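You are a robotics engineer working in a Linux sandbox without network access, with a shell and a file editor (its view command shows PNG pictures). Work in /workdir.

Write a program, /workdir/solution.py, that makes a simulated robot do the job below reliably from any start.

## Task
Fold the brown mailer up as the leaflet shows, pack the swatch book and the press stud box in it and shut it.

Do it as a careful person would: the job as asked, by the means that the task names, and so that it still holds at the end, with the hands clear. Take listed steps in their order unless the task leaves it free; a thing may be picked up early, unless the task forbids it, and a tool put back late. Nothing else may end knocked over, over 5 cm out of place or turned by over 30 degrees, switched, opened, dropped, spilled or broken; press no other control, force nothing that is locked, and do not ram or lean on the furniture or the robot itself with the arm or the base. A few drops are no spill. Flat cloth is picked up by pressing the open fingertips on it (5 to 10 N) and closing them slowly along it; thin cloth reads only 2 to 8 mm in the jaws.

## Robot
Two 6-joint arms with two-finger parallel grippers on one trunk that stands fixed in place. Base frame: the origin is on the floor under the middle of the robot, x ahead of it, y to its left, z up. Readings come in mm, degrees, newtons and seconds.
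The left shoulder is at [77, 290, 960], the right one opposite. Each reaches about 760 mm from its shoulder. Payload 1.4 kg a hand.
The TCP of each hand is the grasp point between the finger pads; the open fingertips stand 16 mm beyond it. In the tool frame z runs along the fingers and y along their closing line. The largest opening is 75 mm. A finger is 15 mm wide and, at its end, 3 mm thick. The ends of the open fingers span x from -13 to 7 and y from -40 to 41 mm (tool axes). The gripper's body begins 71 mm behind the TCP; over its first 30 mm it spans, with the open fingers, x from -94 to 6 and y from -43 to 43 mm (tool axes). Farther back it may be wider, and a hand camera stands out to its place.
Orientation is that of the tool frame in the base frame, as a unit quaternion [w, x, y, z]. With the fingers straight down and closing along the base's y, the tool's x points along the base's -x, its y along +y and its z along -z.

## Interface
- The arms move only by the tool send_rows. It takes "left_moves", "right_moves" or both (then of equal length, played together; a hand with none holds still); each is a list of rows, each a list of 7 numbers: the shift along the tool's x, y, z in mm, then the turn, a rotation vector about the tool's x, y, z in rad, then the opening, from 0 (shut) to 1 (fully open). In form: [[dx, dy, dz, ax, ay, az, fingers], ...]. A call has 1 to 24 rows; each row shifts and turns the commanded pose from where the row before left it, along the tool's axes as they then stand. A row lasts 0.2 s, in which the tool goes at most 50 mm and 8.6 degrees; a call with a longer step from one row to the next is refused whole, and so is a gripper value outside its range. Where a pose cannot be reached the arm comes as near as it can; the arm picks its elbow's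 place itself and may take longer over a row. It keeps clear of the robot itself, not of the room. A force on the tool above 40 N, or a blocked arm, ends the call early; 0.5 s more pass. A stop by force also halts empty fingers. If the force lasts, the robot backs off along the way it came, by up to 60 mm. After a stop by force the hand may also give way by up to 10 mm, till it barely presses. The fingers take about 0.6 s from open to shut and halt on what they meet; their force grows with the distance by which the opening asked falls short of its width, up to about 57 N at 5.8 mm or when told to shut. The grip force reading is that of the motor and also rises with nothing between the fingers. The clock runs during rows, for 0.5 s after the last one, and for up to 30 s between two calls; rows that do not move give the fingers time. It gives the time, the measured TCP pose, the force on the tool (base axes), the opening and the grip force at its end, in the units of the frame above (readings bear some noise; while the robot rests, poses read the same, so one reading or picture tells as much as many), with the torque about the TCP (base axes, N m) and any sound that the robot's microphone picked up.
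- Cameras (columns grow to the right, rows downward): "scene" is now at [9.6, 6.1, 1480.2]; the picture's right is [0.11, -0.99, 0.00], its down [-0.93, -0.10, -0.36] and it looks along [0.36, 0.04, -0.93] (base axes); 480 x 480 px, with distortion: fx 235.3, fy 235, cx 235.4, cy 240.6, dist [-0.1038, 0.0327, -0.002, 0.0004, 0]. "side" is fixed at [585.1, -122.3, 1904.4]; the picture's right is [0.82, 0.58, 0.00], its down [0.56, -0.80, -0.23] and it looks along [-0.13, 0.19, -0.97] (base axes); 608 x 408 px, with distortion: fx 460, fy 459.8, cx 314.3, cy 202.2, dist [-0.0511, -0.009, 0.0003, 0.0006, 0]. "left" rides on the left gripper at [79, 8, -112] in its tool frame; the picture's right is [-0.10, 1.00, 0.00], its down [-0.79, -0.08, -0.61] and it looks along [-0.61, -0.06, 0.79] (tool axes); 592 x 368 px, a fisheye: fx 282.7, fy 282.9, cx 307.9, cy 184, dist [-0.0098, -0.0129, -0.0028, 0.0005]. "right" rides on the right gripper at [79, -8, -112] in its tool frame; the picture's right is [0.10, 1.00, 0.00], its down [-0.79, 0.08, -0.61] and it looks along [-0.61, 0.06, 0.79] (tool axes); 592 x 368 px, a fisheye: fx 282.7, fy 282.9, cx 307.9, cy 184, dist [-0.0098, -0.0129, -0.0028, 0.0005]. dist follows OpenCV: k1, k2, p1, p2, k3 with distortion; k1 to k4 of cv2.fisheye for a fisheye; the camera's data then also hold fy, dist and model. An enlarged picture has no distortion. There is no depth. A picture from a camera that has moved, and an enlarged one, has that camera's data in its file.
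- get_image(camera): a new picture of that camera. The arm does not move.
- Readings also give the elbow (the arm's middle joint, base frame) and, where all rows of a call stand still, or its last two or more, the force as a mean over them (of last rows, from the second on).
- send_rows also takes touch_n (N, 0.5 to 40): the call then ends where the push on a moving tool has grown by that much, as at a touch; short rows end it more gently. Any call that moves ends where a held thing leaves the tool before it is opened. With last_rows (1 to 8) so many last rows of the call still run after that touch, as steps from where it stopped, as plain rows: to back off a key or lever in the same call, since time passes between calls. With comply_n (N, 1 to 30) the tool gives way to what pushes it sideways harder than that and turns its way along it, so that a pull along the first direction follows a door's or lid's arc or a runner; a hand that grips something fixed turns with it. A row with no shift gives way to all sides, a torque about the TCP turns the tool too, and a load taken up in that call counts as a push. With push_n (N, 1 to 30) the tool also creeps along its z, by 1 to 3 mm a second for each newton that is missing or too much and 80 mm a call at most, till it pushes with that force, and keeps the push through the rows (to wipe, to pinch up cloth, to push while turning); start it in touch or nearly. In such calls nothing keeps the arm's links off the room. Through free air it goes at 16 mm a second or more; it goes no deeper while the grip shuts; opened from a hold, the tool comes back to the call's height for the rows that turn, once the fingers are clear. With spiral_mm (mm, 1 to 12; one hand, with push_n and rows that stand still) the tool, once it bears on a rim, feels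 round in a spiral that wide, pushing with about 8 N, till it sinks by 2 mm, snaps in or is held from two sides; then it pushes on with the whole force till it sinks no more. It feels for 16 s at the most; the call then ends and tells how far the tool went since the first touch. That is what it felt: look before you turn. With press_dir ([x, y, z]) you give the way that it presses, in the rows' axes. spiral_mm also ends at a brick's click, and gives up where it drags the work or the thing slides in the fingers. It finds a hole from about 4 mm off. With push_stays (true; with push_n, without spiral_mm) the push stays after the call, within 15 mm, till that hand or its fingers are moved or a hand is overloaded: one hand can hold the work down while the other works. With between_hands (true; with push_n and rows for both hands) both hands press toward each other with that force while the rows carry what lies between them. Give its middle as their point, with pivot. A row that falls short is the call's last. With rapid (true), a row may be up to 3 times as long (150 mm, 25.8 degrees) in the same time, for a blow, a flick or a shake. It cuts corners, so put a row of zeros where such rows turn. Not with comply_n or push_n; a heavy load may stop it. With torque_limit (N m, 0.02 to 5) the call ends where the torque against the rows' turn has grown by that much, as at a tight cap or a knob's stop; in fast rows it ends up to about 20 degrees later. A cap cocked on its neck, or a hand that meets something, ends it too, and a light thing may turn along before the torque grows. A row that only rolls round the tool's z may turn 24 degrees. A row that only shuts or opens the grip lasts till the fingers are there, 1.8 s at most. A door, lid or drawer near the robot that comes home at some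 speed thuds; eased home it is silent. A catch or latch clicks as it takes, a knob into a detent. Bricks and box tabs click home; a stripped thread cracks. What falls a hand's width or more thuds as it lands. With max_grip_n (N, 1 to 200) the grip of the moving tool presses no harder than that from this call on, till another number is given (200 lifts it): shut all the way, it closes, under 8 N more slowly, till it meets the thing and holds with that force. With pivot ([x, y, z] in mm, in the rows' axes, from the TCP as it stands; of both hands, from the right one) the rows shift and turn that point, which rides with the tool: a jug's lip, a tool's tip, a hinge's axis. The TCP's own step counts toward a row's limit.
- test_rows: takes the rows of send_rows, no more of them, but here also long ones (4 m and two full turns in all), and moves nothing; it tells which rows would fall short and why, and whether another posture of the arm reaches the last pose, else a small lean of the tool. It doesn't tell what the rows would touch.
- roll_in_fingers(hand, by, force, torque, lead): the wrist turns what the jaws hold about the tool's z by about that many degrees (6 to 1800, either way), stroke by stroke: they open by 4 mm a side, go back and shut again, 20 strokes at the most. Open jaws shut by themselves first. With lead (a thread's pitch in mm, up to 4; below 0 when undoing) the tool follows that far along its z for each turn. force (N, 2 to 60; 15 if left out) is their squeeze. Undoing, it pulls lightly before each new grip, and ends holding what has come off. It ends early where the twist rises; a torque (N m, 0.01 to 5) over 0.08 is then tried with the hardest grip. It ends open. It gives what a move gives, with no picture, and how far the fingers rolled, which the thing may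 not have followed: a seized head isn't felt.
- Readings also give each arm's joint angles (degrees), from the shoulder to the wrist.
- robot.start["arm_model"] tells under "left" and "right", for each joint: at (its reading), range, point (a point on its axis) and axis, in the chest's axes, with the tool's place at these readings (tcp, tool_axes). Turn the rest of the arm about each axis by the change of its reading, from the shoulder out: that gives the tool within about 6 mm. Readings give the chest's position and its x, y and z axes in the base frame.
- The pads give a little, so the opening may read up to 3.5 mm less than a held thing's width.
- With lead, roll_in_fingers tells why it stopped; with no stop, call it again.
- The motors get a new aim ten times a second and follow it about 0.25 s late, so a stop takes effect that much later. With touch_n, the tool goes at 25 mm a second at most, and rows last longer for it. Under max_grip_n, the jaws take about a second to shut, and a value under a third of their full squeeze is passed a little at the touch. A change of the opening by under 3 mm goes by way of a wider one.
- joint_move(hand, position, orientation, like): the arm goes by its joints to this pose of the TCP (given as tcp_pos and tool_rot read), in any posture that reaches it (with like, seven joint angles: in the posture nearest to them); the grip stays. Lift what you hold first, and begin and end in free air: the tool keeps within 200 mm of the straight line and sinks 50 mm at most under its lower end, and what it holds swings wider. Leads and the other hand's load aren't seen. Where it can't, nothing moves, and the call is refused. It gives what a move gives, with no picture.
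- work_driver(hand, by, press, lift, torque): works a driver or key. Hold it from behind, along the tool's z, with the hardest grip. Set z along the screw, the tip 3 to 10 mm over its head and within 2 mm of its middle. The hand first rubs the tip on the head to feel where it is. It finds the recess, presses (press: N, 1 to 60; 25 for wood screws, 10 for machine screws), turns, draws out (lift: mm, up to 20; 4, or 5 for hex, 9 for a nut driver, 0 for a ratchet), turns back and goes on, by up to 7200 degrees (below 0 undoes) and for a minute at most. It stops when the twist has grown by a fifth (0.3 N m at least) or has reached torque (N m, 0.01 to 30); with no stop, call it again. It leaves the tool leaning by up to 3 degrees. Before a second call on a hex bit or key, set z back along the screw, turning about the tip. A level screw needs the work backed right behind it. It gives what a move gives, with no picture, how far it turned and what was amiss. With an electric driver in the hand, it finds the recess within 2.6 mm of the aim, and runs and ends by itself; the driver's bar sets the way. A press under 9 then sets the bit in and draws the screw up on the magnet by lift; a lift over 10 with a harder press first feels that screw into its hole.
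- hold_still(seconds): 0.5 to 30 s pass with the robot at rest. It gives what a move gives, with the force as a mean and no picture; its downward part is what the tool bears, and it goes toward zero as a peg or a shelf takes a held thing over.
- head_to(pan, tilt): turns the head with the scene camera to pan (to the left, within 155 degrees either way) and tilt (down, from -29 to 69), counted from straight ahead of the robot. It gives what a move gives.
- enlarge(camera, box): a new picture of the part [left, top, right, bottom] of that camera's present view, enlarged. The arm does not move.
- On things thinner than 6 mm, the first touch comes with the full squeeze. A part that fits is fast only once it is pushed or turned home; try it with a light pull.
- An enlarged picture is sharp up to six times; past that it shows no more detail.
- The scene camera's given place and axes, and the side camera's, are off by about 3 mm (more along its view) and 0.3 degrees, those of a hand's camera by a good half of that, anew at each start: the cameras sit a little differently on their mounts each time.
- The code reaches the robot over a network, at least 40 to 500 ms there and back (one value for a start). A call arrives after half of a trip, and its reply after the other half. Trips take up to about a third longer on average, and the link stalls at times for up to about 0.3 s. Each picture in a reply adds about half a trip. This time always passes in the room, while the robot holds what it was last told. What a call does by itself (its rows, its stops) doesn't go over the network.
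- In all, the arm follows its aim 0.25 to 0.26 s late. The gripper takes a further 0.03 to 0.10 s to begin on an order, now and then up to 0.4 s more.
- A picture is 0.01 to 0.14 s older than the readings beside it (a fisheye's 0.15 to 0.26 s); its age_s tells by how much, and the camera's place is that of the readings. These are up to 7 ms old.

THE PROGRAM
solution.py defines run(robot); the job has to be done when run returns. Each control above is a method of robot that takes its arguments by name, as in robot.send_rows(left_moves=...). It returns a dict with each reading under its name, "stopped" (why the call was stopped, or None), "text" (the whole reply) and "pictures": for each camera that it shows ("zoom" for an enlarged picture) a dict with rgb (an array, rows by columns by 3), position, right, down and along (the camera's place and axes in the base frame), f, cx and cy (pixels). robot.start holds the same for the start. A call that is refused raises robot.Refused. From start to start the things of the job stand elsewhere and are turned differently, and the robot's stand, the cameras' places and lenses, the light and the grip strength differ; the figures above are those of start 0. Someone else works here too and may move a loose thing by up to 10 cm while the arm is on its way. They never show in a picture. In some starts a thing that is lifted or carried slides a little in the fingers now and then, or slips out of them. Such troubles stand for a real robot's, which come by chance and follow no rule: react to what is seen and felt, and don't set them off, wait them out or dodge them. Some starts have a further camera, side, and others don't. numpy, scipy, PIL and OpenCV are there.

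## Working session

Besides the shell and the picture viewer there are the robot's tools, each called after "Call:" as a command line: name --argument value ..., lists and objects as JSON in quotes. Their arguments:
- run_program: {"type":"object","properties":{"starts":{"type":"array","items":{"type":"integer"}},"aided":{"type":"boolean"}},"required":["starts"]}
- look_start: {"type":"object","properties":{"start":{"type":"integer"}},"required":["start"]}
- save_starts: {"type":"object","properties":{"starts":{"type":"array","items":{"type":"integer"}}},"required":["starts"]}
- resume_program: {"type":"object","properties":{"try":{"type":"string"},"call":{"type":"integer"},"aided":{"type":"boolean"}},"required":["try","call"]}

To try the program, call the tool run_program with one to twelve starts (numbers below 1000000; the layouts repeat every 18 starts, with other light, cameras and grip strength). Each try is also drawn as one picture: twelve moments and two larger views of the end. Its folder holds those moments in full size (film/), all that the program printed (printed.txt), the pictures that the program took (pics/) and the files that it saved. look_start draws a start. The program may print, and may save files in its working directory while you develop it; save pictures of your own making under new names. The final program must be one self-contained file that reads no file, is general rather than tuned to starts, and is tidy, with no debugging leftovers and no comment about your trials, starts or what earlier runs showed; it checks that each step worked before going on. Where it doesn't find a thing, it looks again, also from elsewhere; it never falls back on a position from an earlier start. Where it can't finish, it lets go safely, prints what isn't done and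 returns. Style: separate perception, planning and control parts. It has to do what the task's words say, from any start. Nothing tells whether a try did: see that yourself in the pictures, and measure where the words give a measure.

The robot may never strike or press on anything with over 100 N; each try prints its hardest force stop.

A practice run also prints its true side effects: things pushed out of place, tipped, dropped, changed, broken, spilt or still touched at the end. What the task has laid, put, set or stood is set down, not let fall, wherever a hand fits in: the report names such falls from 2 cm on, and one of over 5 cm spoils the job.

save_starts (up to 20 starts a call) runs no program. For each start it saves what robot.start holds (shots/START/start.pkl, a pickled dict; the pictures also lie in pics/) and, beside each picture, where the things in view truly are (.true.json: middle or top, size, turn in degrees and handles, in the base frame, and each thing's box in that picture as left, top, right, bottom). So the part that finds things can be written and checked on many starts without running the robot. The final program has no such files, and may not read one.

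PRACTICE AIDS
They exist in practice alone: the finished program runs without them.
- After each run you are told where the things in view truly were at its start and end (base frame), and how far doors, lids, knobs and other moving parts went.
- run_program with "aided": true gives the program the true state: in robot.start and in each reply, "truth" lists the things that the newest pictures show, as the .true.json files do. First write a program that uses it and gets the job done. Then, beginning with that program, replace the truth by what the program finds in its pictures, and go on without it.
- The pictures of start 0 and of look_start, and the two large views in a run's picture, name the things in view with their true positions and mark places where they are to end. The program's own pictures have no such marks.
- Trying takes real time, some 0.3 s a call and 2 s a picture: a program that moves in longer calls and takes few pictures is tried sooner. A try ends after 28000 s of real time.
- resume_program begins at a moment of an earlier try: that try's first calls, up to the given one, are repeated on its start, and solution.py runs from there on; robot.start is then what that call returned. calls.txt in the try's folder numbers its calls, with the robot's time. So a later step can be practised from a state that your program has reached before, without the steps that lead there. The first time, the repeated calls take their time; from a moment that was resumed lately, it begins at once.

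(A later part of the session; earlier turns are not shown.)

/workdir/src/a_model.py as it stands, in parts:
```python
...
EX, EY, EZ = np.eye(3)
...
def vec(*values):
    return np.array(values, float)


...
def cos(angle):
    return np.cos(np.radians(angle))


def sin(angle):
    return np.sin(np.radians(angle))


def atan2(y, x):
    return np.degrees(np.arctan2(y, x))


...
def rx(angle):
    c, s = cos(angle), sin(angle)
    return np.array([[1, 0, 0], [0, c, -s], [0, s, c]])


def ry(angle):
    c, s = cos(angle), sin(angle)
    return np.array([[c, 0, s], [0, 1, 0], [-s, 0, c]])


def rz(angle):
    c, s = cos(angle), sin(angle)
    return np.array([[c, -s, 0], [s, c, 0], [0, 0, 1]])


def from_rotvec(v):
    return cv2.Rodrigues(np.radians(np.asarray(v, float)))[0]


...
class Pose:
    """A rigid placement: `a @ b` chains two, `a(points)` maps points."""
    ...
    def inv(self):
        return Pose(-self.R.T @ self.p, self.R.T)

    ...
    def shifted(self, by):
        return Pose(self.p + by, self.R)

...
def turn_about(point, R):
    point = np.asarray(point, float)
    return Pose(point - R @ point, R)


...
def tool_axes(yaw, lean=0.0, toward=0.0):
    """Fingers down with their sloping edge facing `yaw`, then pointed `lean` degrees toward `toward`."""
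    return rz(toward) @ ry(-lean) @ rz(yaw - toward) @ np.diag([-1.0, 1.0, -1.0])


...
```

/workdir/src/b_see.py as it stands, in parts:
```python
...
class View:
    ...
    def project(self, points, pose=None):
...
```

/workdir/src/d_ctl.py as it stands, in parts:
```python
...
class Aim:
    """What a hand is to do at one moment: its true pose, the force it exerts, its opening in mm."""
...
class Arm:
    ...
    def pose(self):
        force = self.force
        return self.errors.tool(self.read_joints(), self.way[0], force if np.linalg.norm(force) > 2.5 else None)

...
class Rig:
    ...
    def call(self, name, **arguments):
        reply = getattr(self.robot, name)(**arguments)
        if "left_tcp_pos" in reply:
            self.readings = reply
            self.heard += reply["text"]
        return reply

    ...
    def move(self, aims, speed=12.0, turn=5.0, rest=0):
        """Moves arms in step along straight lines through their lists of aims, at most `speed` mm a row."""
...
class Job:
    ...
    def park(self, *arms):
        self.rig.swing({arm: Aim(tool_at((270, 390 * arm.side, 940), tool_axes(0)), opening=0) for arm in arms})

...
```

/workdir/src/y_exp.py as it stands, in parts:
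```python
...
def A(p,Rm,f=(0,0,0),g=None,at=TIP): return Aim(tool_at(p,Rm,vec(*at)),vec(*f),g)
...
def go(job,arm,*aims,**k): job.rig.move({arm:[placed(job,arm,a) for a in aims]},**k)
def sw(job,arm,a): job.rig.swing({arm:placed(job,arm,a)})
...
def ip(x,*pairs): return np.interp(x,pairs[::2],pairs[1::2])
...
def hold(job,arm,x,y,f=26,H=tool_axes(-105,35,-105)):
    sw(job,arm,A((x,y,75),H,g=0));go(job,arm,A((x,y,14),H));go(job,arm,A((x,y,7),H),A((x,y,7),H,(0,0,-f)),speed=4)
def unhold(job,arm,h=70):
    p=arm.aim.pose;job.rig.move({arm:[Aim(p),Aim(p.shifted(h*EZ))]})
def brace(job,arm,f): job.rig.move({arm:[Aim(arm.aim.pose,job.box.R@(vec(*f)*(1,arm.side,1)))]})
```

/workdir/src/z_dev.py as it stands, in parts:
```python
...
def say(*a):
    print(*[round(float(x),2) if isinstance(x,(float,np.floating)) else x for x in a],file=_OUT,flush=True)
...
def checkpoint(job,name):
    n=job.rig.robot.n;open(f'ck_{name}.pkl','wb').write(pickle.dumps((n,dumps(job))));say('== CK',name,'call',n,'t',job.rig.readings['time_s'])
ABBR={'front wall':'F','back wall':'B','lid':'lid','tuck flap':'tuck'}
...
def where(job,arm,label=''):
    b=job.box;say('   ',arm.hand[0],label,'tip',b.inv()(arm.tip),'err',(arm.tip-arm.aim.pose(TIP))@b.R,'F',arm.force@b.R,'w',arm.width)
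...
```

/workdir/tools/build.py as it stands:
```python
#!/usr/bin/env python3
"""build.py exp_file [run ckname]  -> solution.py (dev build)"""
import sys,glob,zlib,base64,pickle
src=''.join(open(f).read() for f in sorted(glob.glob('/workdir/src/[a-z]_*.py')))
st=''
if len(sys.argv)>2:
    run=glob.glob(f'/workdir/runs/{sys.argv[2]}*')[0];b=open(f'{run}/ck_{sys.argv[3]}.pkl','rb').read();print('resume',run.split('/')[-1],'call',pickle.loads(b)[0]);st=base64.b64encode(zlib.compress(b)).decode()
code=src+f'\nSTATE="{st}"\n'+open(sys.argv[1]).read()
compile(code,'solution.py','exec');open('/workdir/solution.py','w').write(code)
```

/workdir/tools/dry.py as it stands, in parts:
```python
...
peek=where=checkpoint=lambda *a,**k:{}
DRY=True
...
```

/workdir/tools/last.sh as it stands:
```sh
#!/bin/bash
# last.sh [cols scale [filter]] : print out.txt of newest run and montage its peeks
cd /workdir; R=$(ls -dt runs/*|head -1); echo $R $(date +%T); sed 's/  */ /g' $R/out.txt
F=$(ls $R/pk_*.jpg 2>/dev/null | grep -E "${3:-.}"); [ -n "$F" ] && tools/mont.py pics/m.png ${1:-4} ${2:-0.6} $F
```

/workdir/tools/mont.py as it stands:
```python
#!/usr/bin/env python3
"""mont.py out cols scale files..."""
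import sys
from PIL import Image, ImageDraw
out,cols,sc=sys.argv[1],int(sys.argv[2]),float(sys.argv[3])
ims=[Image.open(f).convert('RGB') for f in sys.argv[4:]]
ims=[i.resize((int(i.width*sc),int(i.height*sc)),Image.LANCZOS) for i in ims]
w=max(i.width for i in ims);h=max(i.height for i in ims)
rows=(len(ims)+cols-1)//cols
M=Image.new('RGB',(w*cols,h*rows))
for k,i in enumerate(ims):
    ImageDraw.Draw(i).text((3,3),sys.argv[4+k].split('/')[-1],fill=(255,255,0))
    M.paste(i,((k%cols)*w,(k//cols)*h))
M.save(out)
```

View /workdir/start0/pics/000_scene.png

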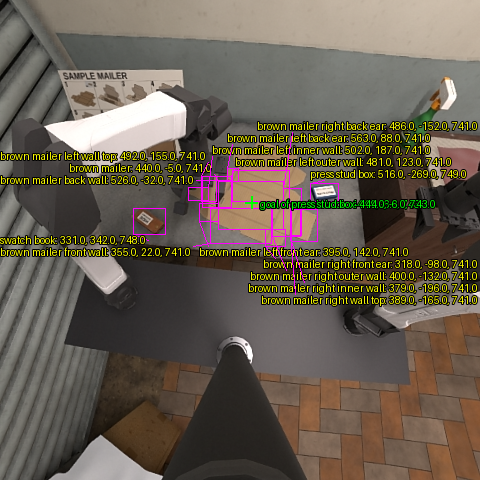

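```bash
cd /workdir
cat > exp/e13.py <<'E'
def experiment(job):
    rig=job.rig;L,R=rig.arms
    def ang(*n):
        if DRY: return [99]
        r=rig.call('enlarge',camera='scene',box=BOX);d={ABBR[t['name'][13:]]:t['now'] for t in r['truth'] if 'moves' in t};return [d.get(k) for k in n]
    g=36
    for Wk,Hd,tests in((R,L,(('Rfe',-86,9,4),('Rbe',86,22,4),('F',0,9,8))),(L,R,(('Lfe',-86,9,2.5),))):
      hold(job,Hd,10,0,18,tool_axes(-25,50,-115))
      c=job.scene.project(job.box((-20,100*Wk.side,0)));BOX=[int(v) for v in np.r_[c-45,c+45]]
      for nm,X,lean,P in tests:
        if nm=='F': h,o,ln,yaw,at,ft=vec(-59,75,1.4),-EX,61.3,-90,(0,-g/2,16),3.1;brace(job,Hd,(-4,0,-18))
        else: h,o,ln,yaw,at,ft=vec(X,100,1.4),EY,55,0,(0,g/2,16),1
        tw=atan2(-o[1],-o[0]);E=tool_axes(yaw,lean,tw);e=h+ln*o-1.4*EZ
        def ear(th):
            out=o*cos(th)+EZ*sin(th);n=EZ*cos(th)-o*sin(th)
            return A(h+ln*out-1.4*n,E,-P*out+n*ft*ip(th,0,0,8,1,16,1,24,.6),at=at)
        sw(job,Wk,A(e+11*o+80*EZ,E,g=g,at=at));go(job,Wk,A(e+8*o+8*EZ,E,at=at))
        go(job,Wk,A(e+6*o,E,(0,0,-1),at=at),A(e,E,-1.5*o-1.5*EZ,at=at),A(e,E,-P*o-1.5*EZ,at=at),speed=4,rest=3);say(nm,lean,P);where(job,Wk)
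        for th in (8,16,24,32,40,56):
            go(job,Wk,ear(th-4),ear(th),speed=3,turn=3,rest=3)
            a=ang(nm)[0];p=job.box.inv()(Wk.pose(vec(*at)*(1,Wk.side,1)))*(1,Wk.side,1)-h;say(' ',th,a,'r',p@o*cos(a)+p[2]*sin(a),'n',p[2]*cos(a)-p@o*sin(a),Wk.force)
            if a<th*.3: break
        p=Wk.aim.pose;rig.move({Wk:[Aim(p),Aim(p.shifted(job.box.R@(o*(1,Wk.side,1))*10+30*EZ))]});say('  rest',ang(nm))
        rig.move({Wk:[Aim(Wk.aim.pose.shifted(40*EZ))]})
      unhold(job,Hd);job.park(L,R)
E
tools/dry.py exp/e13.py 016 canon; tools/build.py exp/e13.py 016 canon
```

```text
Rfe 9 4
  8 99 r -2.36 n -54.97 [-1.9  1.2 -1.2]
  16 99 r 5.31 n -54.76 [-1.9  1.2 -1.2]
  24 99 r 12.88 n -53.49 [-1.9  1.2 -1.2]
  32 99 r 20.2 n -51.17 [-1.9  1.2 -1.2]
  40 99 r 27.13 n -47.87 [-1.9  1.2 -1.2]
  56 99 r 39.27 n -38.53 [-1.9  1.2 -1.2]
  rest [99]
Rbe 22 4
  8 99 r -2.36 n -54.97 [-1.9  1.2 -1.2]
  16 99 r 5.31 n -54.76 [-1.9  1.2 -1.2]
  24 99 r 12.88 n -53.49 [-1.9  1.2 -1.2]
  32 99 r 20.2 n -51.17 [-1.9  1.2 -1.2]
  40 99 r 27.13 n -47.87 [-1.9  1.2 -1.2]
  56 99 r 39.27 n -38.53 [-1.9  1.2 -1.2]
  rest [99]
F 9 8
  8 99 r -2.47 n -61.27 [-1.9  1.2 -1.2]
  16 99 r 6.08 n -61.01 [-1.9  1.2 -1.2]
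  24 99 r 14.51 n -59.57 [-1.9  1.2 -1.2]
  32 99 r 22.66 n -56.97 [-1.9  1.2 -1.2]
  40 99 r 30.37 n -53.27 [-1.9  1.2 -1.2]
  56 99 r 43.88 n -42.83 [-1.9  1.2 -1.2]
  rest [99]
Lfe 9 2.5
  8 99 r -2.36 n -54.97 [-0.7 -0.5 -0.3]
  16 99 r 5.31 n -54.76 [-0.7 -0.5 -0.3]
  24 99 r 12.88 n -53.49 [-0.7 -0.5 -0.3]
  32 99 r 20.2 n -51.17 [-0.7 -0.5 -0.3]
  40 99 r 27.13 n -47.87 [-0.7 -0.5 -0.3]
  56 99 r 39.27 n -38.53 [-0.7 -0.5 -0.3]
  rest [99]
dry ok, time 131
resume 016_start13 call 58
```

Call:
resume_program --try "016_start13" --call 58 --aided true

```text
start 13: the program ran to its end; ended at 200 s after 45 calls; force stops 0; side effects: none; picture: runs/020_start13/film.png
truly, at the start (base frame, mm): brown mailer middle [373.0, 2.0, 741.0], turned -81.0 degrees; swatch book middle [355.0, 390.0, 748.0], turned 65.0 degrees; brown mailer inside top [377.0, 2.0, 743.0], turned -81.0 degrees; press stud box middle [308.0, -296.0, 749.0], turned 6.0 degrees; brown mailer left wall top middle [347.0, 168.0, 741.0], turned to 0.0 degrees (shut 90.0, open 0.0); brown mailer left inner wall middle [342.0, 200.0, 741.0], turned to 0.0 degrees (shut 90.0, open 0.0); brown mailer left outer wall middle [353.0, 134.0, 741.0], turned to -0.0 degrees (shut 90.0, open 0.0); brown mailer left back ear middle [441.0, 140.0, 741.0], turned to 0.0 degrees (shut 90.0, open 0.0); brown mailer left front ear middle [267.0, 113.0, 741.0], turned to -0.0 degrees (shut 90.0, open 0.0); brown mailer right front ear middle [305.0, -136.0, 741.0], turned to -0.0 degrees (shut 90.0, open 0.0); brown mailer right outer wall middle [394.0, -131.0, 741.0], turned to -0.0 degrees (shut 90.0, open 0.0); brown mailer right wall top middle [399.0, -164.0, 741.0], turned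 to 0.0 degrees (shut 90.0, open 0.0); brown mailer front wall middle [285.0, -12.0, 741.0], turned to 0.0 degrees (shut 90.0, open 0.0); brown mailer left lid wing middle [532.0, 142.0, 741.0], turned to 0.0 degrees (shut 90.0, open 0.0); brown mailer right inner wall middle [404.0, -197.0, 741.0], turned to 0.0 degrees (shut 90.0, open 0.0); brown mailer back wall middle [462.0, 15.0, 741.0], turned to -0.0 degrees (shut 90.0, open 0.0)
truly, at the end (base frame, mm): brown mailer middle [392.0, 0.0, 741.0], turned -89.0 degrees; swatch book middle [355.0, 390.0, 748.0], turned 65.0 degrees; brown mailer inside top [396.0, 0.0, 743.0], turned -89.0 degrees; press stud box middle [308.0, -296.0, 749.0], turned 6.0 degrees; brown mailer left inner wall middle [388.0, 201.0, 742.0], turned to 0.0 degrees (shut 90.0, open 0.0); brown mailer right inner wall middle [396.0, -201.0, 742.0], turned to 0.0 degrees (shut 90.0, open 0.0); brown mailer left wall top middle [388.0, 168.0, 742.0], turned to 0.1 degrees (shut 90.0, open 0.0); brown mailer right wall top middle [395.0, -168.0, 742.0], turned to 0.1 degrees (shut 90.0, open 0.0); brown mailer right front ear middle [306.0, -128.0, 742.0], turned to 0.1 degrees (shut 90.0, open 0.0); brown mailer left front ear middle [301.0, 124.0, 742.0], turned to 0.3 degrees (shut 90.0, open 0.0); brown mailer right outer wall middle [395.0, -134.0, 742.0], turned to 0.1 degrees (shut 90.0, open 0.0); brown mailer left outer wall middle [389.0, 134.0, 742.0], turned to 0.1 degrees (shut 90.0, open 0.0); mailer leaflet middle [621.0, 462.0, 873.0], turned -94.0 degrees; brown mailer left back ear middle [477.0, 128.0, 742.0], turned to 0.0 degrees (shut 90.0, open 0.0); brown mailer right back ear middle [483.0, -124.0, 742.0], turned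 to 0.8 degrees (shut 90.0, open 0.0); brown mailer front wall middle [303.0, -2.0, 742.0], turned to 0.3 degrees (shut 90.0, open 0.0)
truly, parts that move: brown mailer left wall top turns from 90 (shut) to 0 (open) degrees: 0 at the start, 0 to 0.1 on the way, 0.1 at the end; brown mailer left inner wall turns from 90 (shut) to 0 (open) degrees: 0 at the start, 0 to 0 on the way, 0 at the end; brown mailer left outer wall turns from 90 (shut) to 0 (open) degrees: -0 at the start, -0 to 0.1 on the way, 0.1 at the end; brown mailer left back ear turns from 90 (shut) to 0 (open) degrees: 0 at the start, 0 to 0.1 on the way, 0 at the end; brown mailer left front ear turns from 90 (shut) to 0 (open) degrees: -0 at the start, -0 to 0.3 on the way, 0.3 at the end; brown mailer right front ear turns from 90 (shut) to 0 (open) degrees: -0 at the start, -0 to 7.5 on the way, 0.1 at the end; brown mailer right outer wall turns from 90 (shut) to 0 (open) degrees: -0 at the start, -0 to 0.1 on the way, 0.1 at the end; brown mailer right wall top turns from 90 (shut) to 0 (open) degrees: 0 at the start, 0 to 0.1 on the way, 0.1 at the end
```

```bash
cd /workdir && tools/last.sh
```

```text
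runs/020_start13 16:12:10
Rfe 9 4
 r tip [ -85.7 -137.4 3.5] err [ 0.3 -0.2 0.7] F [ 0.6 5. -2.3] w 36.4
 8 7.5 r 54.86 n -0.65 [-0.1 4. 0.9]
 16 0.1 r 40.38 n 16.34 [-0.3 3.3 0.8]
 rest [0.1]
Rbe 22 4
 r tip [ 87.8 -138.9 7.8] err [ 1.8 -0.5 1.1] F [ 0.5 4.1 -0.9] w 36.2
 8 0.9 r 32.53 n 10.31 [0.1 0.2 0.8]
 rest [0.9]
F 9 8
 r tip [-104.7 -78.3 2.7] err [-2.2 -3.3 -0.1] F [ 9.1 1.3 -2.1] w 36.8
 8 0.3 r 3.93 n 27.16 [ 1.1 -0.1 1.1]
 rest [0.3]
Lfe 9 2.5
 l tip [-86.9 137.7 3.7] err [-0.9 0.5 0.9] F [ 1.1 -3.6 -2.1] w 36.2
 8 0.3 r 43.11 n 8.91 [ 0.1 -0.4 1.1]
 rest [0.3]
```

```bash
cd /workdir
cat > exp/e14.py <<'E'
def experiment(job):
    rig=job.rig;L,R=rig.arms
    def ang(*n):
        if DRY: return [99]
        r=rig.call('enlarge',camera='scene',box=BOX);d={ABBR[t['name'][13:]]:t['now'] for t in r['truth'] if 'moves' in t};return [d.get(k,99) for k in n]
    for Wk,Hd,tests in((R,L,(('S',0,3.5),('F',0,8),('B',2,3))),):
      hold(job,Hd,10,0,18,tool_axes(-25,50,-115))
      c=job.scene.project(job.box((60,0,0)));BOX=[int(v) for v in np.r_[c-85,c+85]]
      for nm,lean,P in tests:
        if nm=='F': h,o,e,ax,E,at,ft,N=vec(-59,0,1.4),-EX,vec(-120.3,70,0),EY,tool_axes(-90,lean,0),(0,3,16),3.1,('F',);brace(job,Hd,(-4,0,-18))
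        if nm=='S': h,o,e,ax,E,at,ft,N=vec(0,103.3,1.4),EY,vec(0,230.7,0),EX,tool_axes(0,lean,-90),(0,-3,16),.95,('Ro','Rt','Ri')
        if nm=='B': h,o,e,ax,E,at,ft,N=vec(59,0,1.4),EY,vec(250,88,0),-EY,rx(-lean)@tool_axes(0,30,0),(-6,-3,16),1.2,('B','lid','tuck');brace(job,Hd,(0,0,-18))
        def ear(th):
            T=turn_about(h,from_rotvec(ax*th));a=A(e,E,at=at)
            return Aim(T@a.pose,T.R@(-P*o+EZ*ft*ip(th,0,0,8,1,16,1,24,.7)))
        sw(job,Wk,A(e+11*o+80*EZ,E,g=0,at=at));go(job,Wk,A(e+8*o+8*EZ,E,at=at))
        go(job,Wk,A(e+6*o,E,(0,0,-1),at=at),A(e,E,-1.5*o-1.5*EZ,at=at),A(e,E,-P*o-1.5*EZ,at=at),speed=4,rest=3);say(nm,lean,P);where(job,Wk)
        for th in (8,16,24,32,40):
            go(job,Wk,ear(th-4),ear(th),speed=4,turn=3,rest=3)
            a=ang(*N);say(' ',th,a,Wk.force)
            if a[0]<th*.3: break
        peek(job,nm,(40,-50,20),220)
        p=Wk.aim.pose;rig.move({Wk:[Aim(p),Aim(p.shifted(job.box.R@(o*(1,Wk.side,1))*20+30*EZ))]});say('  rest',ang(*N))
        rig.move({Wk:[Aim(Wk.aim.pose.shifted(30*EZ))]})
      checkpoint(job,'a')
E
tools/dry.py exp/e14.py 016 canon | grep -E "margin|dry|Err"; tools/build.py exp/e14.py 016 canon
```

```text
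[23] ['r'] margin 8 [ 26.  47.  74.  80. 123.  32.] hands 71 cmd 99 low 82 jump 1 plate 131
[24] ['r'] margin 2 [ 26.  45.  71.  86. 123.  32.] hands 99 cmd 99 low 122 jump 2 plate 144
[16] ['r'] margin 6 [ 29.  43.  74.  82. 120.  26.] hands 76 cmd 85 low 80 jump 6 plate 49
[19] ['r'] margin 2 [ 38.  61.  67.  86.  65. -60.] hands 6 cmd 32 low 34 jump 3 plate 123
[23] ['r'] margin 0 [ 39.  54.  73.  88.  63. -58.] hands 6 cmd 33 low 40 jump 2 plate 102
[24] ['r'] margin -5 [ 39.  51.  71.  93.  63. -58.] hands 42 cmd 56 low 80 jump 2 plate 95
[16] ['r'] margin -2 [ 38.  54.  66.  90.  66. -52.] hands 17 cmd 52 low 56 jump 6 plate 125
[16] ['r'] margin 2 [20. 80. 13. 58. 95. 18.] hands 84 cmd 99 low 2 jump 7 plate 174
[17] ['r'] margin 4 [21. 81. 27. 44. 96. 19.] hands 79 cmd 86 low -6 jump 2 plate 168
[19] ['r'] margin 6 [21. 78. 33. 40. 96. 19.] hands 69 cmd 86 low -3 jump 6 plate 172
dry ok, time 84
resume 016_start13 call 58
```

```bash
cd /workdir && sed -i 's/(-6,-3,16),1.2/(6,-3,16),1.2/; s/for th in (8,16,24,32,40):/for th in (8,16,24,32)+(40,)*(nm=="B"):/' exp/e14.py && tools/dry.py exp/e14.py 016 canon | grep -E "margin|dry|Err"; tools/build.py exp/e14.py 016 canon
```

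```text
[24] ['r'] margin 7 [ 42.  44.  82.  81.  67. -54.] hands 55 cmd 61 low 73 jump 2 plate 91
[16] ['r'] margin -5 [19. 78. 13. 60. 95. 18.] hands 24 cmd 50 low 65 jump 6 plate 123
[16] ['r'] margin -4 [19. 80. 13. 58. 95. 18.] hands 88 cmd 99 low 8 jump 1 plate 164
[17] ['r'] margin -1 [20. 87. 14. 51. 95. 18.] hands 81 cmd 89 low -0 jump 0 plate 161
[19] ['r'] margin 1 [20. 87. 13. 50. 96. 18.] hands 78 cmd 88 low 3 jump 9 plate 161
dry ok, time 79
resume 016_start13 call 58
```

Call:
resume_program --try "016_start13" --call 58 --aided true

```text
start 13: the program ran to its end; ended at 165 s after 33 calls; force stops 0; side effects: mailer is still touched; picture: runs/021_start13/film.png
truly, at the start (base frame, mm): brown mailer middle [373.0, 2.0, 741.0], turned -81.0 degrees; swatch book middle [355.0, 390.0, 748.0], turned 65.0 degrees; brown mailer inside top [377.0, 2.0, 743.0], turned -81.0 degrees; press stud box middle [308.0, -296.0, 749.0], turned 6.0 degrees; brown mailer left wall top middle [347.0, 168.0, 741.0], turned to 0.0 degrees (shut 90.0, open 0.0); brown mailer left inner wall middle [342.0, 200.0, 741.0], turned to 0.0 degrees (shut 90.0, open 0.0); brown mailer left outer wall middle [353.0, 134.0, 741.0], turned to -0.0 degrees (shut 90.0, open 0.0); brown mailer left back ear middle [441.0, 140.0, 741.0], turned to 0.0 degrees (shut 90.0, open 0.0); brown mailer left front ear middle [267.0, 113.0, 741.0], turned to -0.0 degrees (shut 90.0, open 0.0); brown mailer right front ear middle [305.0, -136.0, 741.0], turned to -0.0 degrees (shut 90.0, open 0.0); brown mailer right outer wall middle [394.0, -131.0, 741.0], turned to -0.0 degrees (shut 90.0, open 0.0); brown mailer right wall top middle [399.0, -164.0,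 741.0], turned to 0.0 degrees (shut 90.0, open 0.0); brown mailer front wall middle [285.0, -12.0, 741.0], turned to 0.0 degrees (shut 90.0, open 0.0); brown mailer left lid wing middle [532.0, 142.0, 741.0], turned to 0.0 degrees (shut 90.0, open 0.0); brown mailer right inner wall middle [404.0, -197.0, 741.0], turned to 0.0 degrees (shut 90.0, open 0.0); brown mailer back wall middle [462.0, 15.0, 741.0], turned to -0.0 degrees (shut 90.0, open 0.0)
truly, at the end (base frame, mm): brown mailer middle [393.0, 0.0, 741.0], turned -88.0 degrees; swatch book middle [355.0, 390.0, 748.0], turned 65.0 degrees; brown mailer inside top [397.0, 0.0, 743.0], turned -88.0 degrees; press stud box middle [308.0, -296.0, 749.0], turned 6.0 degrees; brown mailer back wall middle [482.0, 2.0, 742.0], turned to 0.0 degrees (shut 90.0, open 0.0); brown mailer front wall middle [303.0, -3.0, 742.0], turned to 0.1 degrees (shut 90.0, open 0.0); brown mailer right front ear middle [308.0, -129.0, 742.0], turned to 0.1 degrees (shut 90.0, open 0.0); brown mailer left outer wall middle [389.0, 134.0, 742.0], turned to 0.2 degrees (shut 90.0, open 0.0); brown mailer left back ear middle [477.0, 128.0, 742.0], turned to 0.0 degrees (shut 90.0, open 0.0); brown mailer right outer wall middle [396.0, -134.0, 742.0], turned to 0.3 degrees (shut 90.0, open 0.0); brown mailer right back ear middle [484.0, -124.0, 742.0], turned to 0.1 degrees (shut 90.0, open 0.0); brown mailer left front ear middle [301.0, 124.0, 742.0], turned to 0.0 degrees (shut 90.0, open 0.0); brown mailer left wall top middle [388.0, 168.0, 742.0], turned to 0.1 degrees (shut 90.0, open 0.0); brown mailer lid middle [570.0, 5.0, 742.0], turned to -0.0 degrees (shut 90.0, open 0.0); brown mailer right wall top middle [397.0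, -168.0, 742.0], turned to -0.5 degrees (shut 90.0, open 0.0); brown mailer left inner wall middle [387.0, 201.0, 742.0], turned to -0.0 degrees (shut 90.0, open 0.0)
truly, parts that move: brown mailer left wall top turns from 90 (shut) to 0 (open) degrees: 0 at the start, 0 to 0.1 on the way, 0.1 at the end; brown mailer left inner wall turns from 90 (shut) to 0 (open) degrees: 0 at the start, 0 to 0 on the way, -0 at the end; brown mailer left outer wall turns from 90 (shut) to 0 (open) degrees: -0 at the start, -0 to 0.3 on the way, 0.2 at the end; brown mailer left back ear turns from 90 (shut) to 0 (open) degrees: 0 at the start, 0 to 0.1 on the way, 0 at the end; brown mailer left front ear turns from 90 (shut) to 0 (open) degrees: -0 at the start, -0 to -0 on the way, 0 at the end; brown mailer right front ear turns from 90 (shut) to 0 (open) degrees: -0 at the start, -0 to 0.1 on the way, 0.1 at the end; brown mailer right outer wall turns from 90 (shut) to 0 (open) degrees: -0 at the start, -0 to 13.1 on the way, 0.3 at the end; brown mailer right wall top turns from 90 (shut) to 0 (open) degrees: 0 at the start, -0.5 to 11.3 on the way, -0.5 at the end
```

```bash
cd /workdir && tools/last.sh 3 0.7
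```

```text
runs/021_start13 16:14:47
S 0 3.5
 r tip [ -1.1 -233.8 0. ] err [-1.1 -0.1 0. ] F [ 1.2 4.5 -2.4] w 0.0
 8 [4.3, 4.5, 4.2] [0. 3.7 0.6]
 16 [8.5, 8.1, 7.6] [ 1. 3.6 -0.5]
 24 [13.1, 11.3, 10.5] [ 0.8 4. -0.4]
 32 [0.3, -0.5, -0.2] [ 1. 0.7 -0. ]
[73] S box d[-3. 2. 1.] a0 t0 
 rest [0.3, -0.5, -0.2]
F 0 8
 r tip [-125.1 -71.6 -0.1] err [-1.8 -1.6 -0.1] F [ 8.8 0.7 -0.7] w 0.0
 8 [9.3] [9.1 1.4 1. ]
 16 [13.7] [9.6 1.9 1.5]
 24 [0.1] [ 0.3 0.2 -0.6]
[87] F box d[-2. 2. 1.] a1 t0 
 rest [0.1]
~~~~~~^^^^^^^^^^^^^^^^^^^^^^^^^
 File "solution.py", line 597, in swing
 self.play({arm: [Aim(arm.errors.tool(q), opening=aim.opening)
 ~~~~~~~~~^^^^^^^^^^^^^^^^^^^^^^^^^^^^^^^^^^^^^^^^^^^^^^^^^^^^
 for q in np.linspace(arm.goal_joints, ends[arm], count + 1)[1:-1]] + [aim]
 ^^^^^^^^^^^^^^^^^^^^^^^^^^^^^^^^^^^^^^^^^^^^^^^^^^^^^^^^^^^^^^^^^^^^^^^^^^
 for arm, aim in aims.items()}, rest)
 ^^^^^^^^^^^^^^^^^^^^^^^^^^^^^^^^^^^^
 File "solution.py", line 566, in play
 ends = {arm: Aim(arm.command_for(path[min(i, len(path) - 1)])) for arm, path in paths.items()}
 ~~~~~~~~~~~~~~~^^^^^^^^^^^^^^^^^^^^^^^^^^^^^
 File "solution.py", line 526, in command_for
 raise Failure(f"the {self.hand} arm does not reach {aim.pose.p.round()}")
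<run_path>.Failure: the right arm does not reach [ 644. -101. 837.]
```

```bash
cd /workdir
cat > exp/e15.py <<'E'
def experiment(job):
    rig=job.rig;L,R=rig.arms
    for Wk,Hd,tests in((R,L,(('Rfe',-84,0,3),('Rbe',84,-6,3))),(L,R,(('Lfe',-84,0,2),('Lbe',84,-6,4.5)))):
      hold(job,Hd,0,0,14,tool_axes(-25,50,-115))
      for nm,X,lean,P in tests:
        h,o,e,ax,E,at,ft=vec(0,100,1.4),EY,vec(X,155,0),EX,tool_axes(0,lean,-90),(0,-3,16),1
        def ear(th):
            T=turn_about(h,from_rotvec(ax*th));a=A(e,E,at=at)
            return Aim(T@a.pose,T.R@(-P*o+EZ*ft*ip(th,0,0,8,1,16,1,24,.7)))
        sw(job,Wk,A(e+11*o+80*EZ,E,g=0,at=at));go(job,Wk,A(e+8*o+8*EZ,E,at=at))
        go(job,Wk,A(e+6*o,E,(0,0,-1),at=at),A(e,E,-1.5*o-1.5*EZ,at=at),A(e,E,-P*o-1.5*EZ,at=at),speed=4,rest=3);say(nm,lean,P);where(job,Wk)
        go(job,Wk,*[ear(t) for t in range(4,37,4)],speed=6,turn=5,rest=3);where(job,Wk)
        peek(job,nm,(X,100*Wk.side,20),120)
        p=Wk.aim.pose;rig.move({Wk:[Aim(p),Aim(p.shifted(job.box.R@(o*(1,Wk.side,1))*15+40*EZ))]});peek(job,nm+'rest',(X,100*Wk.side,20),120,'scene')
      unhold(job,Hd);job.park(L,R)
    checkpoint(job,'a')
E
tools/dry.py exp/e15.py 016 canon | grep -E "margin|dry|Err"; tools/build.py exp/e15.py 016 canon
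```

```text
[12] ['r'] margin -15 [ 30.  88.  14. 103. 123.  37.] hands 19 cmd 43 low 4 jump 12 plate 135
[14] ['r'] margin -19 [ 29.  84.  14. 107. 124.  36.] hands 19 cmd 47 low 33 jump 1 plate 135
[15] ['l', 'r'] margin -17 [ 25.  78.  20. 105. 121.  32.] hands 66 cmd 75 low 85 jump 6 plate 106
[12] ['l'] margin -17 [ 30.  88.  15. 104. 124.  42.] hands 21 cmd 42 low 4 jump 20 plate 135
[14] ['l'] margin -20 [ 28.  83.  15. 108. 125.  41.] hands 21 cmd 47 low 33 jump 1 plate 135
[15] ['l', 'r'] margin -18 [ 25.  78.  21. 106. 122.  37.] hands 65 cmd 75 low 85 jump 6 plate 106
dry ok, time 79
resume 016_start13 call 58
```

```bash
cd /workdir && python3 - <<'E'
s=open('exp/e15.py').read()
s=s.replace("('Rfe',-84,0,3),('Rbe',84,-6,3)","('Rfe',-84,0,3,1),('Rbe',77,0,3,.5)").replace("('Lfe',-84,0,2),('Lbe',84,-6,4.5)","('Lfe',-84,-5,2,.6),('Lbe',77,-6,4,.3)").replace("for nm,X,lean,P in","for nm,X,lean,P,k in")
s=s.replace("return Aim(T@a.pose,","return A(T(e),rx(th*k)@E,").replace("24,.7)))","24,.7)),at=at)").replace("range(4,37,4)","range(4,33,4)")
open('exp/e15.py','w').write(s)
E
tools/dry.py exp/e15.py 016 canon | grep -E "margin|dry|Err"; tools/build.py exp/e15.py 016 canon
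```

```text
dry ok, time 78
resume 016_start13 call 58
```

Call:
resume_program --try "016_start13" --call 58 --aided true

```text
start 13: the program ran to its end; ended at 190 s after 38 calls; force stops 0; side effects: none; picture: runs/022_start13/film.png
truly, at the start (base frame, mm): brown mailer middle [373.0, 2.0, 741.0], turned -81.0 degrees; swatch book middle [355.0, 390.0, 748.0], turned 65.0 degrees; brown mailer inside top [377.0, 2.0, 743.0], turned -81.0 degrees; press stud box middle [308.0, -296.0, 749.0], turned 6.0 degrees; brown mailer left wall top middle [347.0, 168.0, 741.0], turned to 0.0 degrees (shut 90.0, open 0.0); brown mailer left inner wall middle [342.0, 200.0, 741.0], turned to 0.0 degrees (shut 90.0, open 0.0); brown mailer left outer wall middle [353.0, 134.0, 741.0], turned to -0.0 degrees (shut 90.0, open 0.0); brown mailer left back ear middle [441.0, 140.0, 741.0], turned to 0.0 degrees (shut 90.0, open 0.0); brown mailer left front ear middle [267.0, 113.0, 741.0], turned to -0.0 degrees (shut 90.0, open 0.0); brown mailer right front ear middle [305.0, -136.0, 741.0], turned to -0.0 degrees (shut 90.0, open 0.0); brown mailer right outer wall middle [394.0, -131.0, 741.0], turned to -0.0 degrees (shut 90.0, open 0.0); brown mailer right wall top middle [399.0, -164.0, 741.0], turned to 0.0 degrees (shut 90.0, open 0.0); brown mailer front wall middle [285.0, -12.0, 741.0], turned to 0.0 degrees (shut 90.0, open 0.0); brown mailer left lid wing middle [532.0, 142.0, 741.0], turned to 0.0 degrees (shut 90.0, open 0.0); brown mailer right inner wall middle [404.0, -197.0, 741.0], turned to 0.0 degrees (shut 90.0, open 0.0); brown mailer back wall middle [462.0, 15.0, 741.0], turned to -0.0 degrees (shut 90.0, open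 0.0)
truly, at the end (base frame, mm): brown mailer middle [392.0, 0.0, 741.0], turned -89.0 degrees; swatch book middle [355.0, 390.0, 748.0], turned 65.0 degrees; brown mailer inside top [396.0, 0.0, 743.0], turned -89.0 degrees; press stud box middle [308.0, -296.0, 749.0], turned 6.0 degrees; brown mailer left inner wall middle [388.0, 201.0, 742.0], turned to 0.0 degrees (shut 90.0, open 0.0); brown mailer right inner wall middle [396.0, -201.0, 742.0], turned to 0.0 degrees (shut 90.0, open 0.0); brown mailer left wall top middle [389.0, 168.0, 742.0], turned to 0.1 degrees (shut 90.0, open 0.0); brown mailer right wall top middle [395.0, -168.0, 742.0], turned to 0.1 degrees (shut 90.0, open 0.0); brown mailer right front ear middle [306.0, -127.0, 746.0], turned to 9.8 degrees (shut 90.0, open 0.0); brown mailer left front ear middle [301.0, 124.0, 746.0], turned to 10.4 degrees (shut 90.0, open 0.0); brown mailer left outer wall middle [389.0, 134.0, 742.0], turned to 0.1 degrees (shut 90.0, open 0.0); brown mailer right outer wall middle [394.0, -134.0, 742.0], turned to 0.0 degrees (shut 90.0, open 0.0); mailer leaflet middle [621.0, 462.0, 873.0], turned -94.0 degrees; brown mailer left back ear middle [478.0, 127.0, 746.0], turned to 10.8 degrees (shut 90.0, open 0.0); brown mailer right back ear middle [482.0, -124.0, 745.0], turned to 6.9 degrees (shut 90.0, open 0.0); brown mailer front wall middle [303.0, -2.0, 742.0], turned to 0.0 degrees (shut 90.0, open 0.0)
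truly, parts that move: brown mailer left wall top turns from 90 (shut) to 0 (open) degrees: 0 at the start, 0 to 0.1 on the way, 0.1 at the end; brown mailer left inner wall turns from 90 (shut) to 0 (open) degrees: 0 at the start, 0 to 0 on the way, 0 at the end; brown mailer left outer wall turns from 90 (shut) to 0 (open) degrees: -0 at the start, -0 to 0.1 on the way, 0.1 at the end; brown mailer left back ear turns from 90 (shut) to 0 (open) degrees: 0 at the start, 0 to 31.3 on the way, 10.8 at the end; brown mailer left front ear turns from 90 (shut) to 0 (open) degrees: -0 at the start, -0 to 30.9 on the way, 10.4 at the end; brown mailer right front ear turns from 90 (shut) to 0 (open) degrees: -0 at the start, -0 to 29.5 on the way, 9.8 at the end; brown mailer right outer wall turns from 90 (shut) to 0 (open) degrees: -0 at the start, -0 to 0.1 on the way, 0 at the end; brown mailer right wall top turns from 90 (shut) to 0 (open) degrees: 0 at the start, 0 to 0.1 on the way, 0.1 at the end
```

```bash
cd /workdir && tools/last.sh 4 0.55
```

```text
runs/022_start13 16:21:52
Rfe 0 3
 r tip [ -85.8 -158. 0.2] err [-1.8 0. 0.2] F [ 0.7 4.4 -2.3] w 0.0
 r tip [ -86.8 -151.6 29.3] err [-2.8 -1.7 -1.6] F [ 1.1 3.7 -0.8] w 0.0
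[66] Rfe box d[-3. 2. 1.] a0 t0 Rfe=30
[68] Rferest box d[-3. 2. 1.] a0 t0 Rfe=10
Rbe 0 3
 r tip [ 77.2 -158.2 0.2] err [ 0.2 -0.2 0.2] F [ 0.9 4. -2.5] w 0.0
 r tip [ 80.1 -133.2 26.1] err [ 3.1 17. -4. ] F [ 0.9 0.5 -0.3] w 0.0
[73] Rbe box d[-3. 2. 1.] a0 t0 Rbe=7 Rfe=10
[75] Rberest box d[-3. 2. 1.] a0 t0 Rbe=7 Rfe=10
Lfe -5 2
 l tip [-86.4 158.9 0.8] err [-2.4 0.9 0.6] F [ 1. -2.2 -2.1] w 0.0
 l tip [-87. 151.3 30.6] err [-3. 1.1 -0. ] F [ 1.1 -2.7 -0.5] w 0.0
[85] Lfe box d[-3. 2. 1.] a0 t0 Lfe=31 Rbe=7 Rfe=10
[87] Lferest box d[-3. 2. 1.] a0 t0 Lfe=10 Rbe=7 Rfe=10
Lbe -6 4
 l tip [ 74. 159.5 0.7] err [-3. 1.5 0.4] F [ 2. -5.3 -1.8] w 0.0
 l tip [ 73.8 151.6 29.7] err [-3.2 1.3 -0.4] F [ 1.9 -4.9 -1.2] w 0.0
[92] Lbe box d[-3. 2. 1.] a0 t0 Lbe=31 Lfe=10 Rbe=7 Rfe=10
[94] Lberest box d[-3. 2. 1.] a0 t0 Lbe=11 Lfe=10 Rbe=7 Rfe=10
== CK a call 96 t 189.5
```

```bash
cd /workdir
cat > exp/e16.py <<'E'
def wall_turn(w,th): return turn_about((59*w,0,1.4),ry(-w*th))
def pinch_raise(job,Wk,w,top,skew):
    X=95*w;E=rx(35)@rz(skew)@rx(-35)@tool_axes(0,55,-90);low=(0,18,16)
    sw(job,Wk,A((X,185,70),E,g=30,at=low));go(job,Wk,A((X,170,10),E,at=low));go(job,Wk,A((X,165,1.5),E,at=low),A((X,143,1.5),E,at=low),speed=6)
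    grip=A(vec(X,100,1.4)+rx(35)@(0,30,0),E)
    go(job,Wk,grip,speed=6);go(job,Wk,Aim(grip.pose,opening=0),rest=4);where(job,Wk,'pinch');peek(job,'pinch',(X,100*Wk.side,20),150)
    go(job,Wk,*[Aim(wall_turn(w,t)@grip.pose) for t in np.arange(5,top+1,5)],turn=6,rest=3);where(job,Wk,'up');peek(job,'up',(X,100*Wk.side,20),150)
    p=wall_turn(w,top)@grip.pose
    go(job,Wk,*[Aim(wall_turn(w,t)@grip.pose) for t in np.arange(top,top/2,-5)],turn=6);p=wall_turn(w,top/2)@grip.pose
    go(job,Wk,Aim(p,opening=25),rest=2);go(job,Wk,Aim(p@Pose((0,0,-50))));peek(job,'rel',(X,100*Wk.side,20),150)
def experiment(job):
    rig=job.rig;L,R=rig.arms;Wk,Hd=R,L
    hold(job,Hd,12,25,14,tool_axes(-25,50,-115))
    pinch_raise(job,Wk,-1,50,15)
    def f(th,r,lean,F=(0,0,0)): return A(wall_turn(-1,th)((-59-r,50,-2)),tool_axes(-90,lean,0),wall_turn(-1,th).R@vec(*F),0)
    go(job,Wk,A((-110,185,100),tool_axes(-20,30,-70),g=0),speed=25,turn=7);go(job,Wk,A((-138,70,70),tool_axes(-90,20,0)),speed=25,turn=7)
    go(job,Wk,A((-135,50,4),tool_axes(-90,25,0)),A((-112,50,4),tool_axes(-90,33,0)))
    go(job,Wk,*[f(t,ip(t,10,52,50,50),ip(t,10,33,90,33,140,10),(ip(t,10,1,50,0),0,ip(t,10,0,40,2.5))) for t in range(10,141,10)],speed=10,rest=5);where(job,Wk,'F');peek(job,'F140',(-40,0,20),170)
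    go(job,Wk,*[f(t,50,20) for t in range(130,65,-15)],A((-85,70,110),tool_axes(-70,20,0)),speed=15);peek(job,'Frel',(-40,0,20),170)
    checkpoint(job,'F')
    sw(job,Wk,A((0,190,120),tool_axes(0,40,-90)))
    pinch_raise(job,Wk,1,70,0)
    checkpoint(job,'B0')
    unhold(job,Hd);hold(job,Hd,0,185,16,tool_axes(0,35,-90))
    def rod(th,Y=62,F=0):
        sk=ip(th,30,35,100,0);T=wall_turn(1,th)
        return A(T((59+200,Y,-8)),tool_axes(sk,65,sk-90),T.R@EZ*F,0)
    sw(job,Wk,rod(30,190));go(job,Wk,rod(15,150),rod(15),speed=20)
    go(job,Wk,*[rod(t,F=ip(t,30,0,70,.7)) for t in range(25,146,10)],speed=25,rest=5);where(job,Wk,'B');peek(job,'B140',(0,0,50),230)
    go(job,Wk,*[rod(t) for t in range(135,55,-10)],rod(62,190),speed=25);peek(job,'Brel',(0,0,50),230)
    checkpoint(job,'B')
E
tools/dry.py exp/e16.py 022 a | grep -E "margin|dry|Err"; tools/build.py exp/e16.py 022 a
```

```text
[4, 14] ['r'] margin 23 [-18.   2. 113.  65.  83. -17.] hands 99 cmd 99 low 69 jump 6 plate 1
[4, 14] ['r'] margin 27 [ -4.  31. 148. -17.  34.  13.] hands 99 cmd 99 low 9 jump 4 plate 1
[4, 14] ['r'] margin 25 [  2.  35. 150. -30.  36.  22.] hands 99 cmd 99 low 1 jump 2 plate 15
[6, 14] ['r'] margin 24 [  4.  34. 151. -32.  37.  25.] hands 99 cmd 99 low 2 jump 1 plate 17
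[6, 14] ['r'] margin 24 [  4.  34. 151. -32.  37.  25.] hands 99 cmd 99 low 15 jump 0 plate 17
[7, 14] ['r'] margin 28 [  4.  33. 147. -23.  37.  25.] hands 99 cmd 99 low 2 jump 10 plate 9
[16] ['r'] margin 36 [  8.  -1. 139.  28.  61.  -8.] hands 99 cmd 99 low 64 jump 4 plate 23
[16] ['r'] margin 37 [ 13.  -1. 138.  28.  65. -10.] hands 99 cmd 99 low 69 jump 5 plate 10
[17] ['r'] margin 46 [ 66.  33. 129.   4. 117. -28.] hands 99 cmd 99 low 2 jump 4 plate 0
[18] ['r'] margin 46 [ 66.  32. 129.   5. 117. -28.] hands 38 cmd 66 low 5 jump 6 plate 0
[7, 22] ['r'] margin 9 [  4.  50. 139. -79.  36.   2.] hands 99 cmd 99 low -34 jump 10 plate 98
[9, 22] ['r'] margin 9 [  4.  50. 139. -79.  36.   2.] hands 99 cmd 99 low -34 jump 10 plate 98
dry ok, time 92
resume 022_start13 call 96
```

```bash
cd /workdir && python3 - <<'E'
s=open('exp/e16.py').read()
s=s.replace("E=rx(35)@rz(skew)@rx(-35)@tool_axes(0,55,-90)","E=tool_axes(0,50,-90)").replace("grip=A(vec(X,100,1.4)+rx(35)@(0,30,0),E)","grip=A(vec(X,100,1.4)+rx(skew)@(0,30,0),rx(skew-40)@E)")
s=s.replace("-1,50,15)","-1,42,50)").replace("1,70,0)","1,55,50)").replace("(X,143,1.5)","(X,146,1.5)")
s=s.replace("A((-110,185,100),tool_axes(-20,30,-70),g=0)","A((-115,170,105),tool_axes(-35,20,-70),g=0)").replace("A((-138,70,70),tool_axes(-90,20,0))","A((-135,70,70),tool_axes(-90,8,0))").replace("A((-135,50,4),tool_axes(-90,25,0)),A((-112,50,4),tool_axes(-90,33,0))","A((-132,50,3),tool_axes(-90,15,0)),A((-117,50,3),tool_axes(-90,22,0),(2,0,0))")
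s=s.replace("ip(t,10,52,50,50),ip(t,10,33,90,33,140,10),(ip(t,10,1,50,0)","ip(t,10,56,50,50),ip(t,10,22,50,30,90,30,140,10),(ip(t,10,2.5,50,0)")
open('exp/e16.py','w').write(s)
E
tools/dry.py exp/e16.py 022 a | grep -E "margin|dry|Err"; tools/build.py exp/e16.py 022 a
```

```text
[17] ['r'] margin 51 [ 62.  32. 124.  14. 107. -30.] hands 99 cmd 99 low 2 jump 3 plate 16
[18] ['r'] margin 50 [ 62.  27. 125.  13. 113. -32.] hands 38 cmd 66 low 7 jump 5 plate 19
dry ok, time 90
resume 022_start13 call 96
```

Call:
resume_program --try "022_start13" --call 96 --aided true

```text
start 13: the program ran to its end; ended at 280 s after 46 calls; force stops 0; side effects: mailer left inner is still touched; picture: runs/023_start13/film.png
truly, at the start (base frame, mm): brown mailer middle [373.0, 2.0, 741.0], turned -81.0 degrees; swatch book middle [355.0, 390.0, 748.0], turned 65.0 degrees; brown mailer inside top [377.0, 2.0, 743.0], turned -81.0 degrees; press stud box middle [308.0, -296.0, 749.0], turned 6.0 degrees; brown mailer left wall top middle [347.0, 168.0, 741.0], turned to 0.0 degrees (shut 90.0, open 0.0); brown mailer left inner wall middle [342.0, 200.0, 741.0], turned to 0.0 degrees (shut 90.0, open 0.0); brown mailer left outer wall middle [353.0, 134.0, 741.0], turned to -0.0 degrees (shut 90.0, open 0.0); brown mailer left back ear middle [441.0, 140.0, 741.0], turned to 0.0 degrees (shut 90.0, open 0.0); brown mailer left front ear middle [267.0, 113.0, 741.0], turned to -0.0 degrees (shut 90.0, open 0.0); brown mailer right front ear middle [305.0, -136.0, 741.0], turned to -0.0 degrees (shut 90.0, open 0.0); brown mailer right outer wall middle [394.0, -131.0, 741.0], turned to -0.0 degrees (shut 90.0, open 0.0); brown mailer right wall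 top middle [399.0, -164.0, 741.0], turned to 0.0 degrees (shut 90.0, open 0.0); brown mailer front wall middle [285.0, -12.0, 741.0], turned to 0.0 degrees (shut 90.0, open 0.0); brown mailer left lid wing middle [532.0, 142.0, 741.0], turned to 0.0 degrees (shut 90.0, open 0.0); brown mailer right inner wall middle [404.0, -197.0, 741.0], turned to 0.0 degrees (shut 90.0, open 0.0); brown mailer back wall middle [462.0, 15.0, 741.0], turned to -0.0 degrees (shut 90.0, open 0.0)
truly, at the end (base frame, mm): brown mailer middle [394.0, -4.0, 742.0], turned -88.0 degrees; swatch book middle [355.0, 390.0, 748.0], turned 65.0 degrees; brown mailer inside top [398.0, -4.0, 743.0], turned -88.0 degrees; press stud box middle [308.0, -296.0, 749.0], turned 6.0 degrees; brown mailer left inner wall middle [387.0, 197.0, 741.0], turned to 0.4 degrees (shut 90.0, open 0.0); brown mailer left wall top middle [388.0, 163.0, 741.0], turned to -0.3 degrees (shut 90.0, open 0.0); brown mailer left outer wall middle [389.0, 130.0, 742.0], turned to -0.1 degrees (shut 90.0, open 0.0); brown mailer left front ear middle [316.0, 119.0, 767.0], turned to 10.4 degrees (shut 90.0, open 0.0); brown mailer left back ear middle [476.0, 124.0, 752.0], turned to 10.8 degrees (shut 90.0, open 0.0); brown mailer right lid wing middle [575.0, -112.0, 753.0], turned to 0.0 degrees (shut 90.0, open 0.0); brown mailer right back ear middle [484.0, -124.0, 759.0], turned to 27.1 degrees (shut 90.0, open 0.0); brown mailer left lid wing middle [567.0, 116.0, 754.0], turned to 0.2 degrees (shut 90.0, open 0.0); brown mailer front wall middle [316.0, -7.0, 765.0], turned to 51.3 degrees (shut 90.0, open 0.0); brown mailer back wall middle [483.0, -1.0, 748.0], turned to 11.3 degrees (shut 90.0, open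 0.0); brown mailer right inner wall middle [401.0, -205.0, 742.0], turned to 0.0 degrees (shut 90.0, open 0.0); brown mailer right wall top middle [400.0, -172.0, 742.0], turned to 0.9 degrees (shut 90.0, open 0.0)
truly, parts that move: brown mailer left wall top turns from 90 (shut) to 0 (open) degrees: 0 at the start, -0.3 to 0.1 on the way, -0.3 at the end; brown mailer left inner wall turns from 90 (shut) to 0 (open) degrees: 0 at the start, -0.1 to 0.4 on the way, 0.4 at the end; brown mailer left outer wall turns from 90 (shut) to 0 (open) degrees: -0 at the start, -0.1 to 0.8 on the way, -0.1 at the end; brown mailer left back ear turns from 90 (shut) to 0 (open) degrees: 0 at the start, 0 to 31.3 on the way, 10.8 at the end; brown mailer left front ear turns from 90 (shut) to 0 (open) degrees: -0 at the start, -0 to 30.9 on the way, 10.4 at the end; brown mailer right front ear turns from 90 (shut) to 0 (open) degrees: -0 at the start, -0 to 50 on the way, 25.3 at the end; brown mailer right outer wall turns from 90 (shut) to 0 (open) degrees: -0 at the start, -1.1 to 0.1 on the way, 0 at the end; brown mailer right wall top turns from 90 (shut) to 0 (open) degrees: 0 at the start, 0 to 1 on the way, 0.9 at the end
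```

```bash
cd /workdir && tools/last.sh 5 0.55
```

```text
runs/023_start13 16:29:51
 r pinch tip [ -93.9 -121.5 26.5] err [ 1.1 -2.2 2.1] F [ 0.2 0.3 -0. ] w 2.0
[105] pinch box d[-3. 2. 1.] a0 t0 Lbe=11 Lfe=10 Rfe=50
 r up tip [ -70.7 -120.5 43.3] err [ 1.1 -1.3 1.2] F [ 1.8 -0.1 -1.2] w 2.0
[107] up box d[-3. 2. 1.] a0 t0 F=40 Lbe=11 Lfe=10 Rbe=7 Rfe=50
[111] rel box d[-3. 2. 1.] a0 t0 F=18 Lbe=11 Lfe=10 Rfe=26
 r F tip [-60.4 -55.5 32.6] err [-37.5 -5.5 -3.6] F [ 8.7 0.2 -5. ] w 0.0
[116] F140 box d[-2. 2. 2.] a1 t0 F=97 Lbe=11 Lfe=10 Rfe=26 Ro=-1 Rt=1
[118] Frel box d[-1. 1. 1.] a1 t0 F=52 Lbe=11 Lfe=10 Rbe=7 Rfe=25
== CK F call 118 t 230.1
 r pinch tip [ 95.3 -120. 25.3] err [ 0.3 -0.7 0.9] F [ 0.7 1. -0.4] w 2.0
[125] pinch box d[-1. 1. 1.] a1 t0 F=52 Lbe=11 Lfe=10 Rbe=49 Rfe=25 Rt=1
 r up tip [ 67.3 -126.4 42.7] err [ 6.4 -7.1 -1.4] F [-5. -0. -1.4] w 4.8
[127] up box d[-6. 1. 1.] a-4 t0 B=32 F=51 Lbe=11 Lfe=10 Rbe=51 Rfe=25 Rt=1
[131] rel box d[-1. -2. 1.] a1 t0 B=11 F=51 Lbe=11 Lfe=10 Rbe=27 Rfe=25
== CK B0 call 131 t 252.5
 r B tip [-101.7 -63.8 119.8] err [-2.3 -1.8 -4. ] F [-0.2 0.4 -0.4] w 0.0
[140] B140 box d[-1. -2. 2.] a1 t0 B=11 F=51 Lbe=11 Lfe=10 Rfe=25
[142] Brel box d[-1. -2. 2.] a1 t0 B=11 F=51 Lbe=11 Lfe=10 Rbe=27
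== CK B call 142 t 280.1
```

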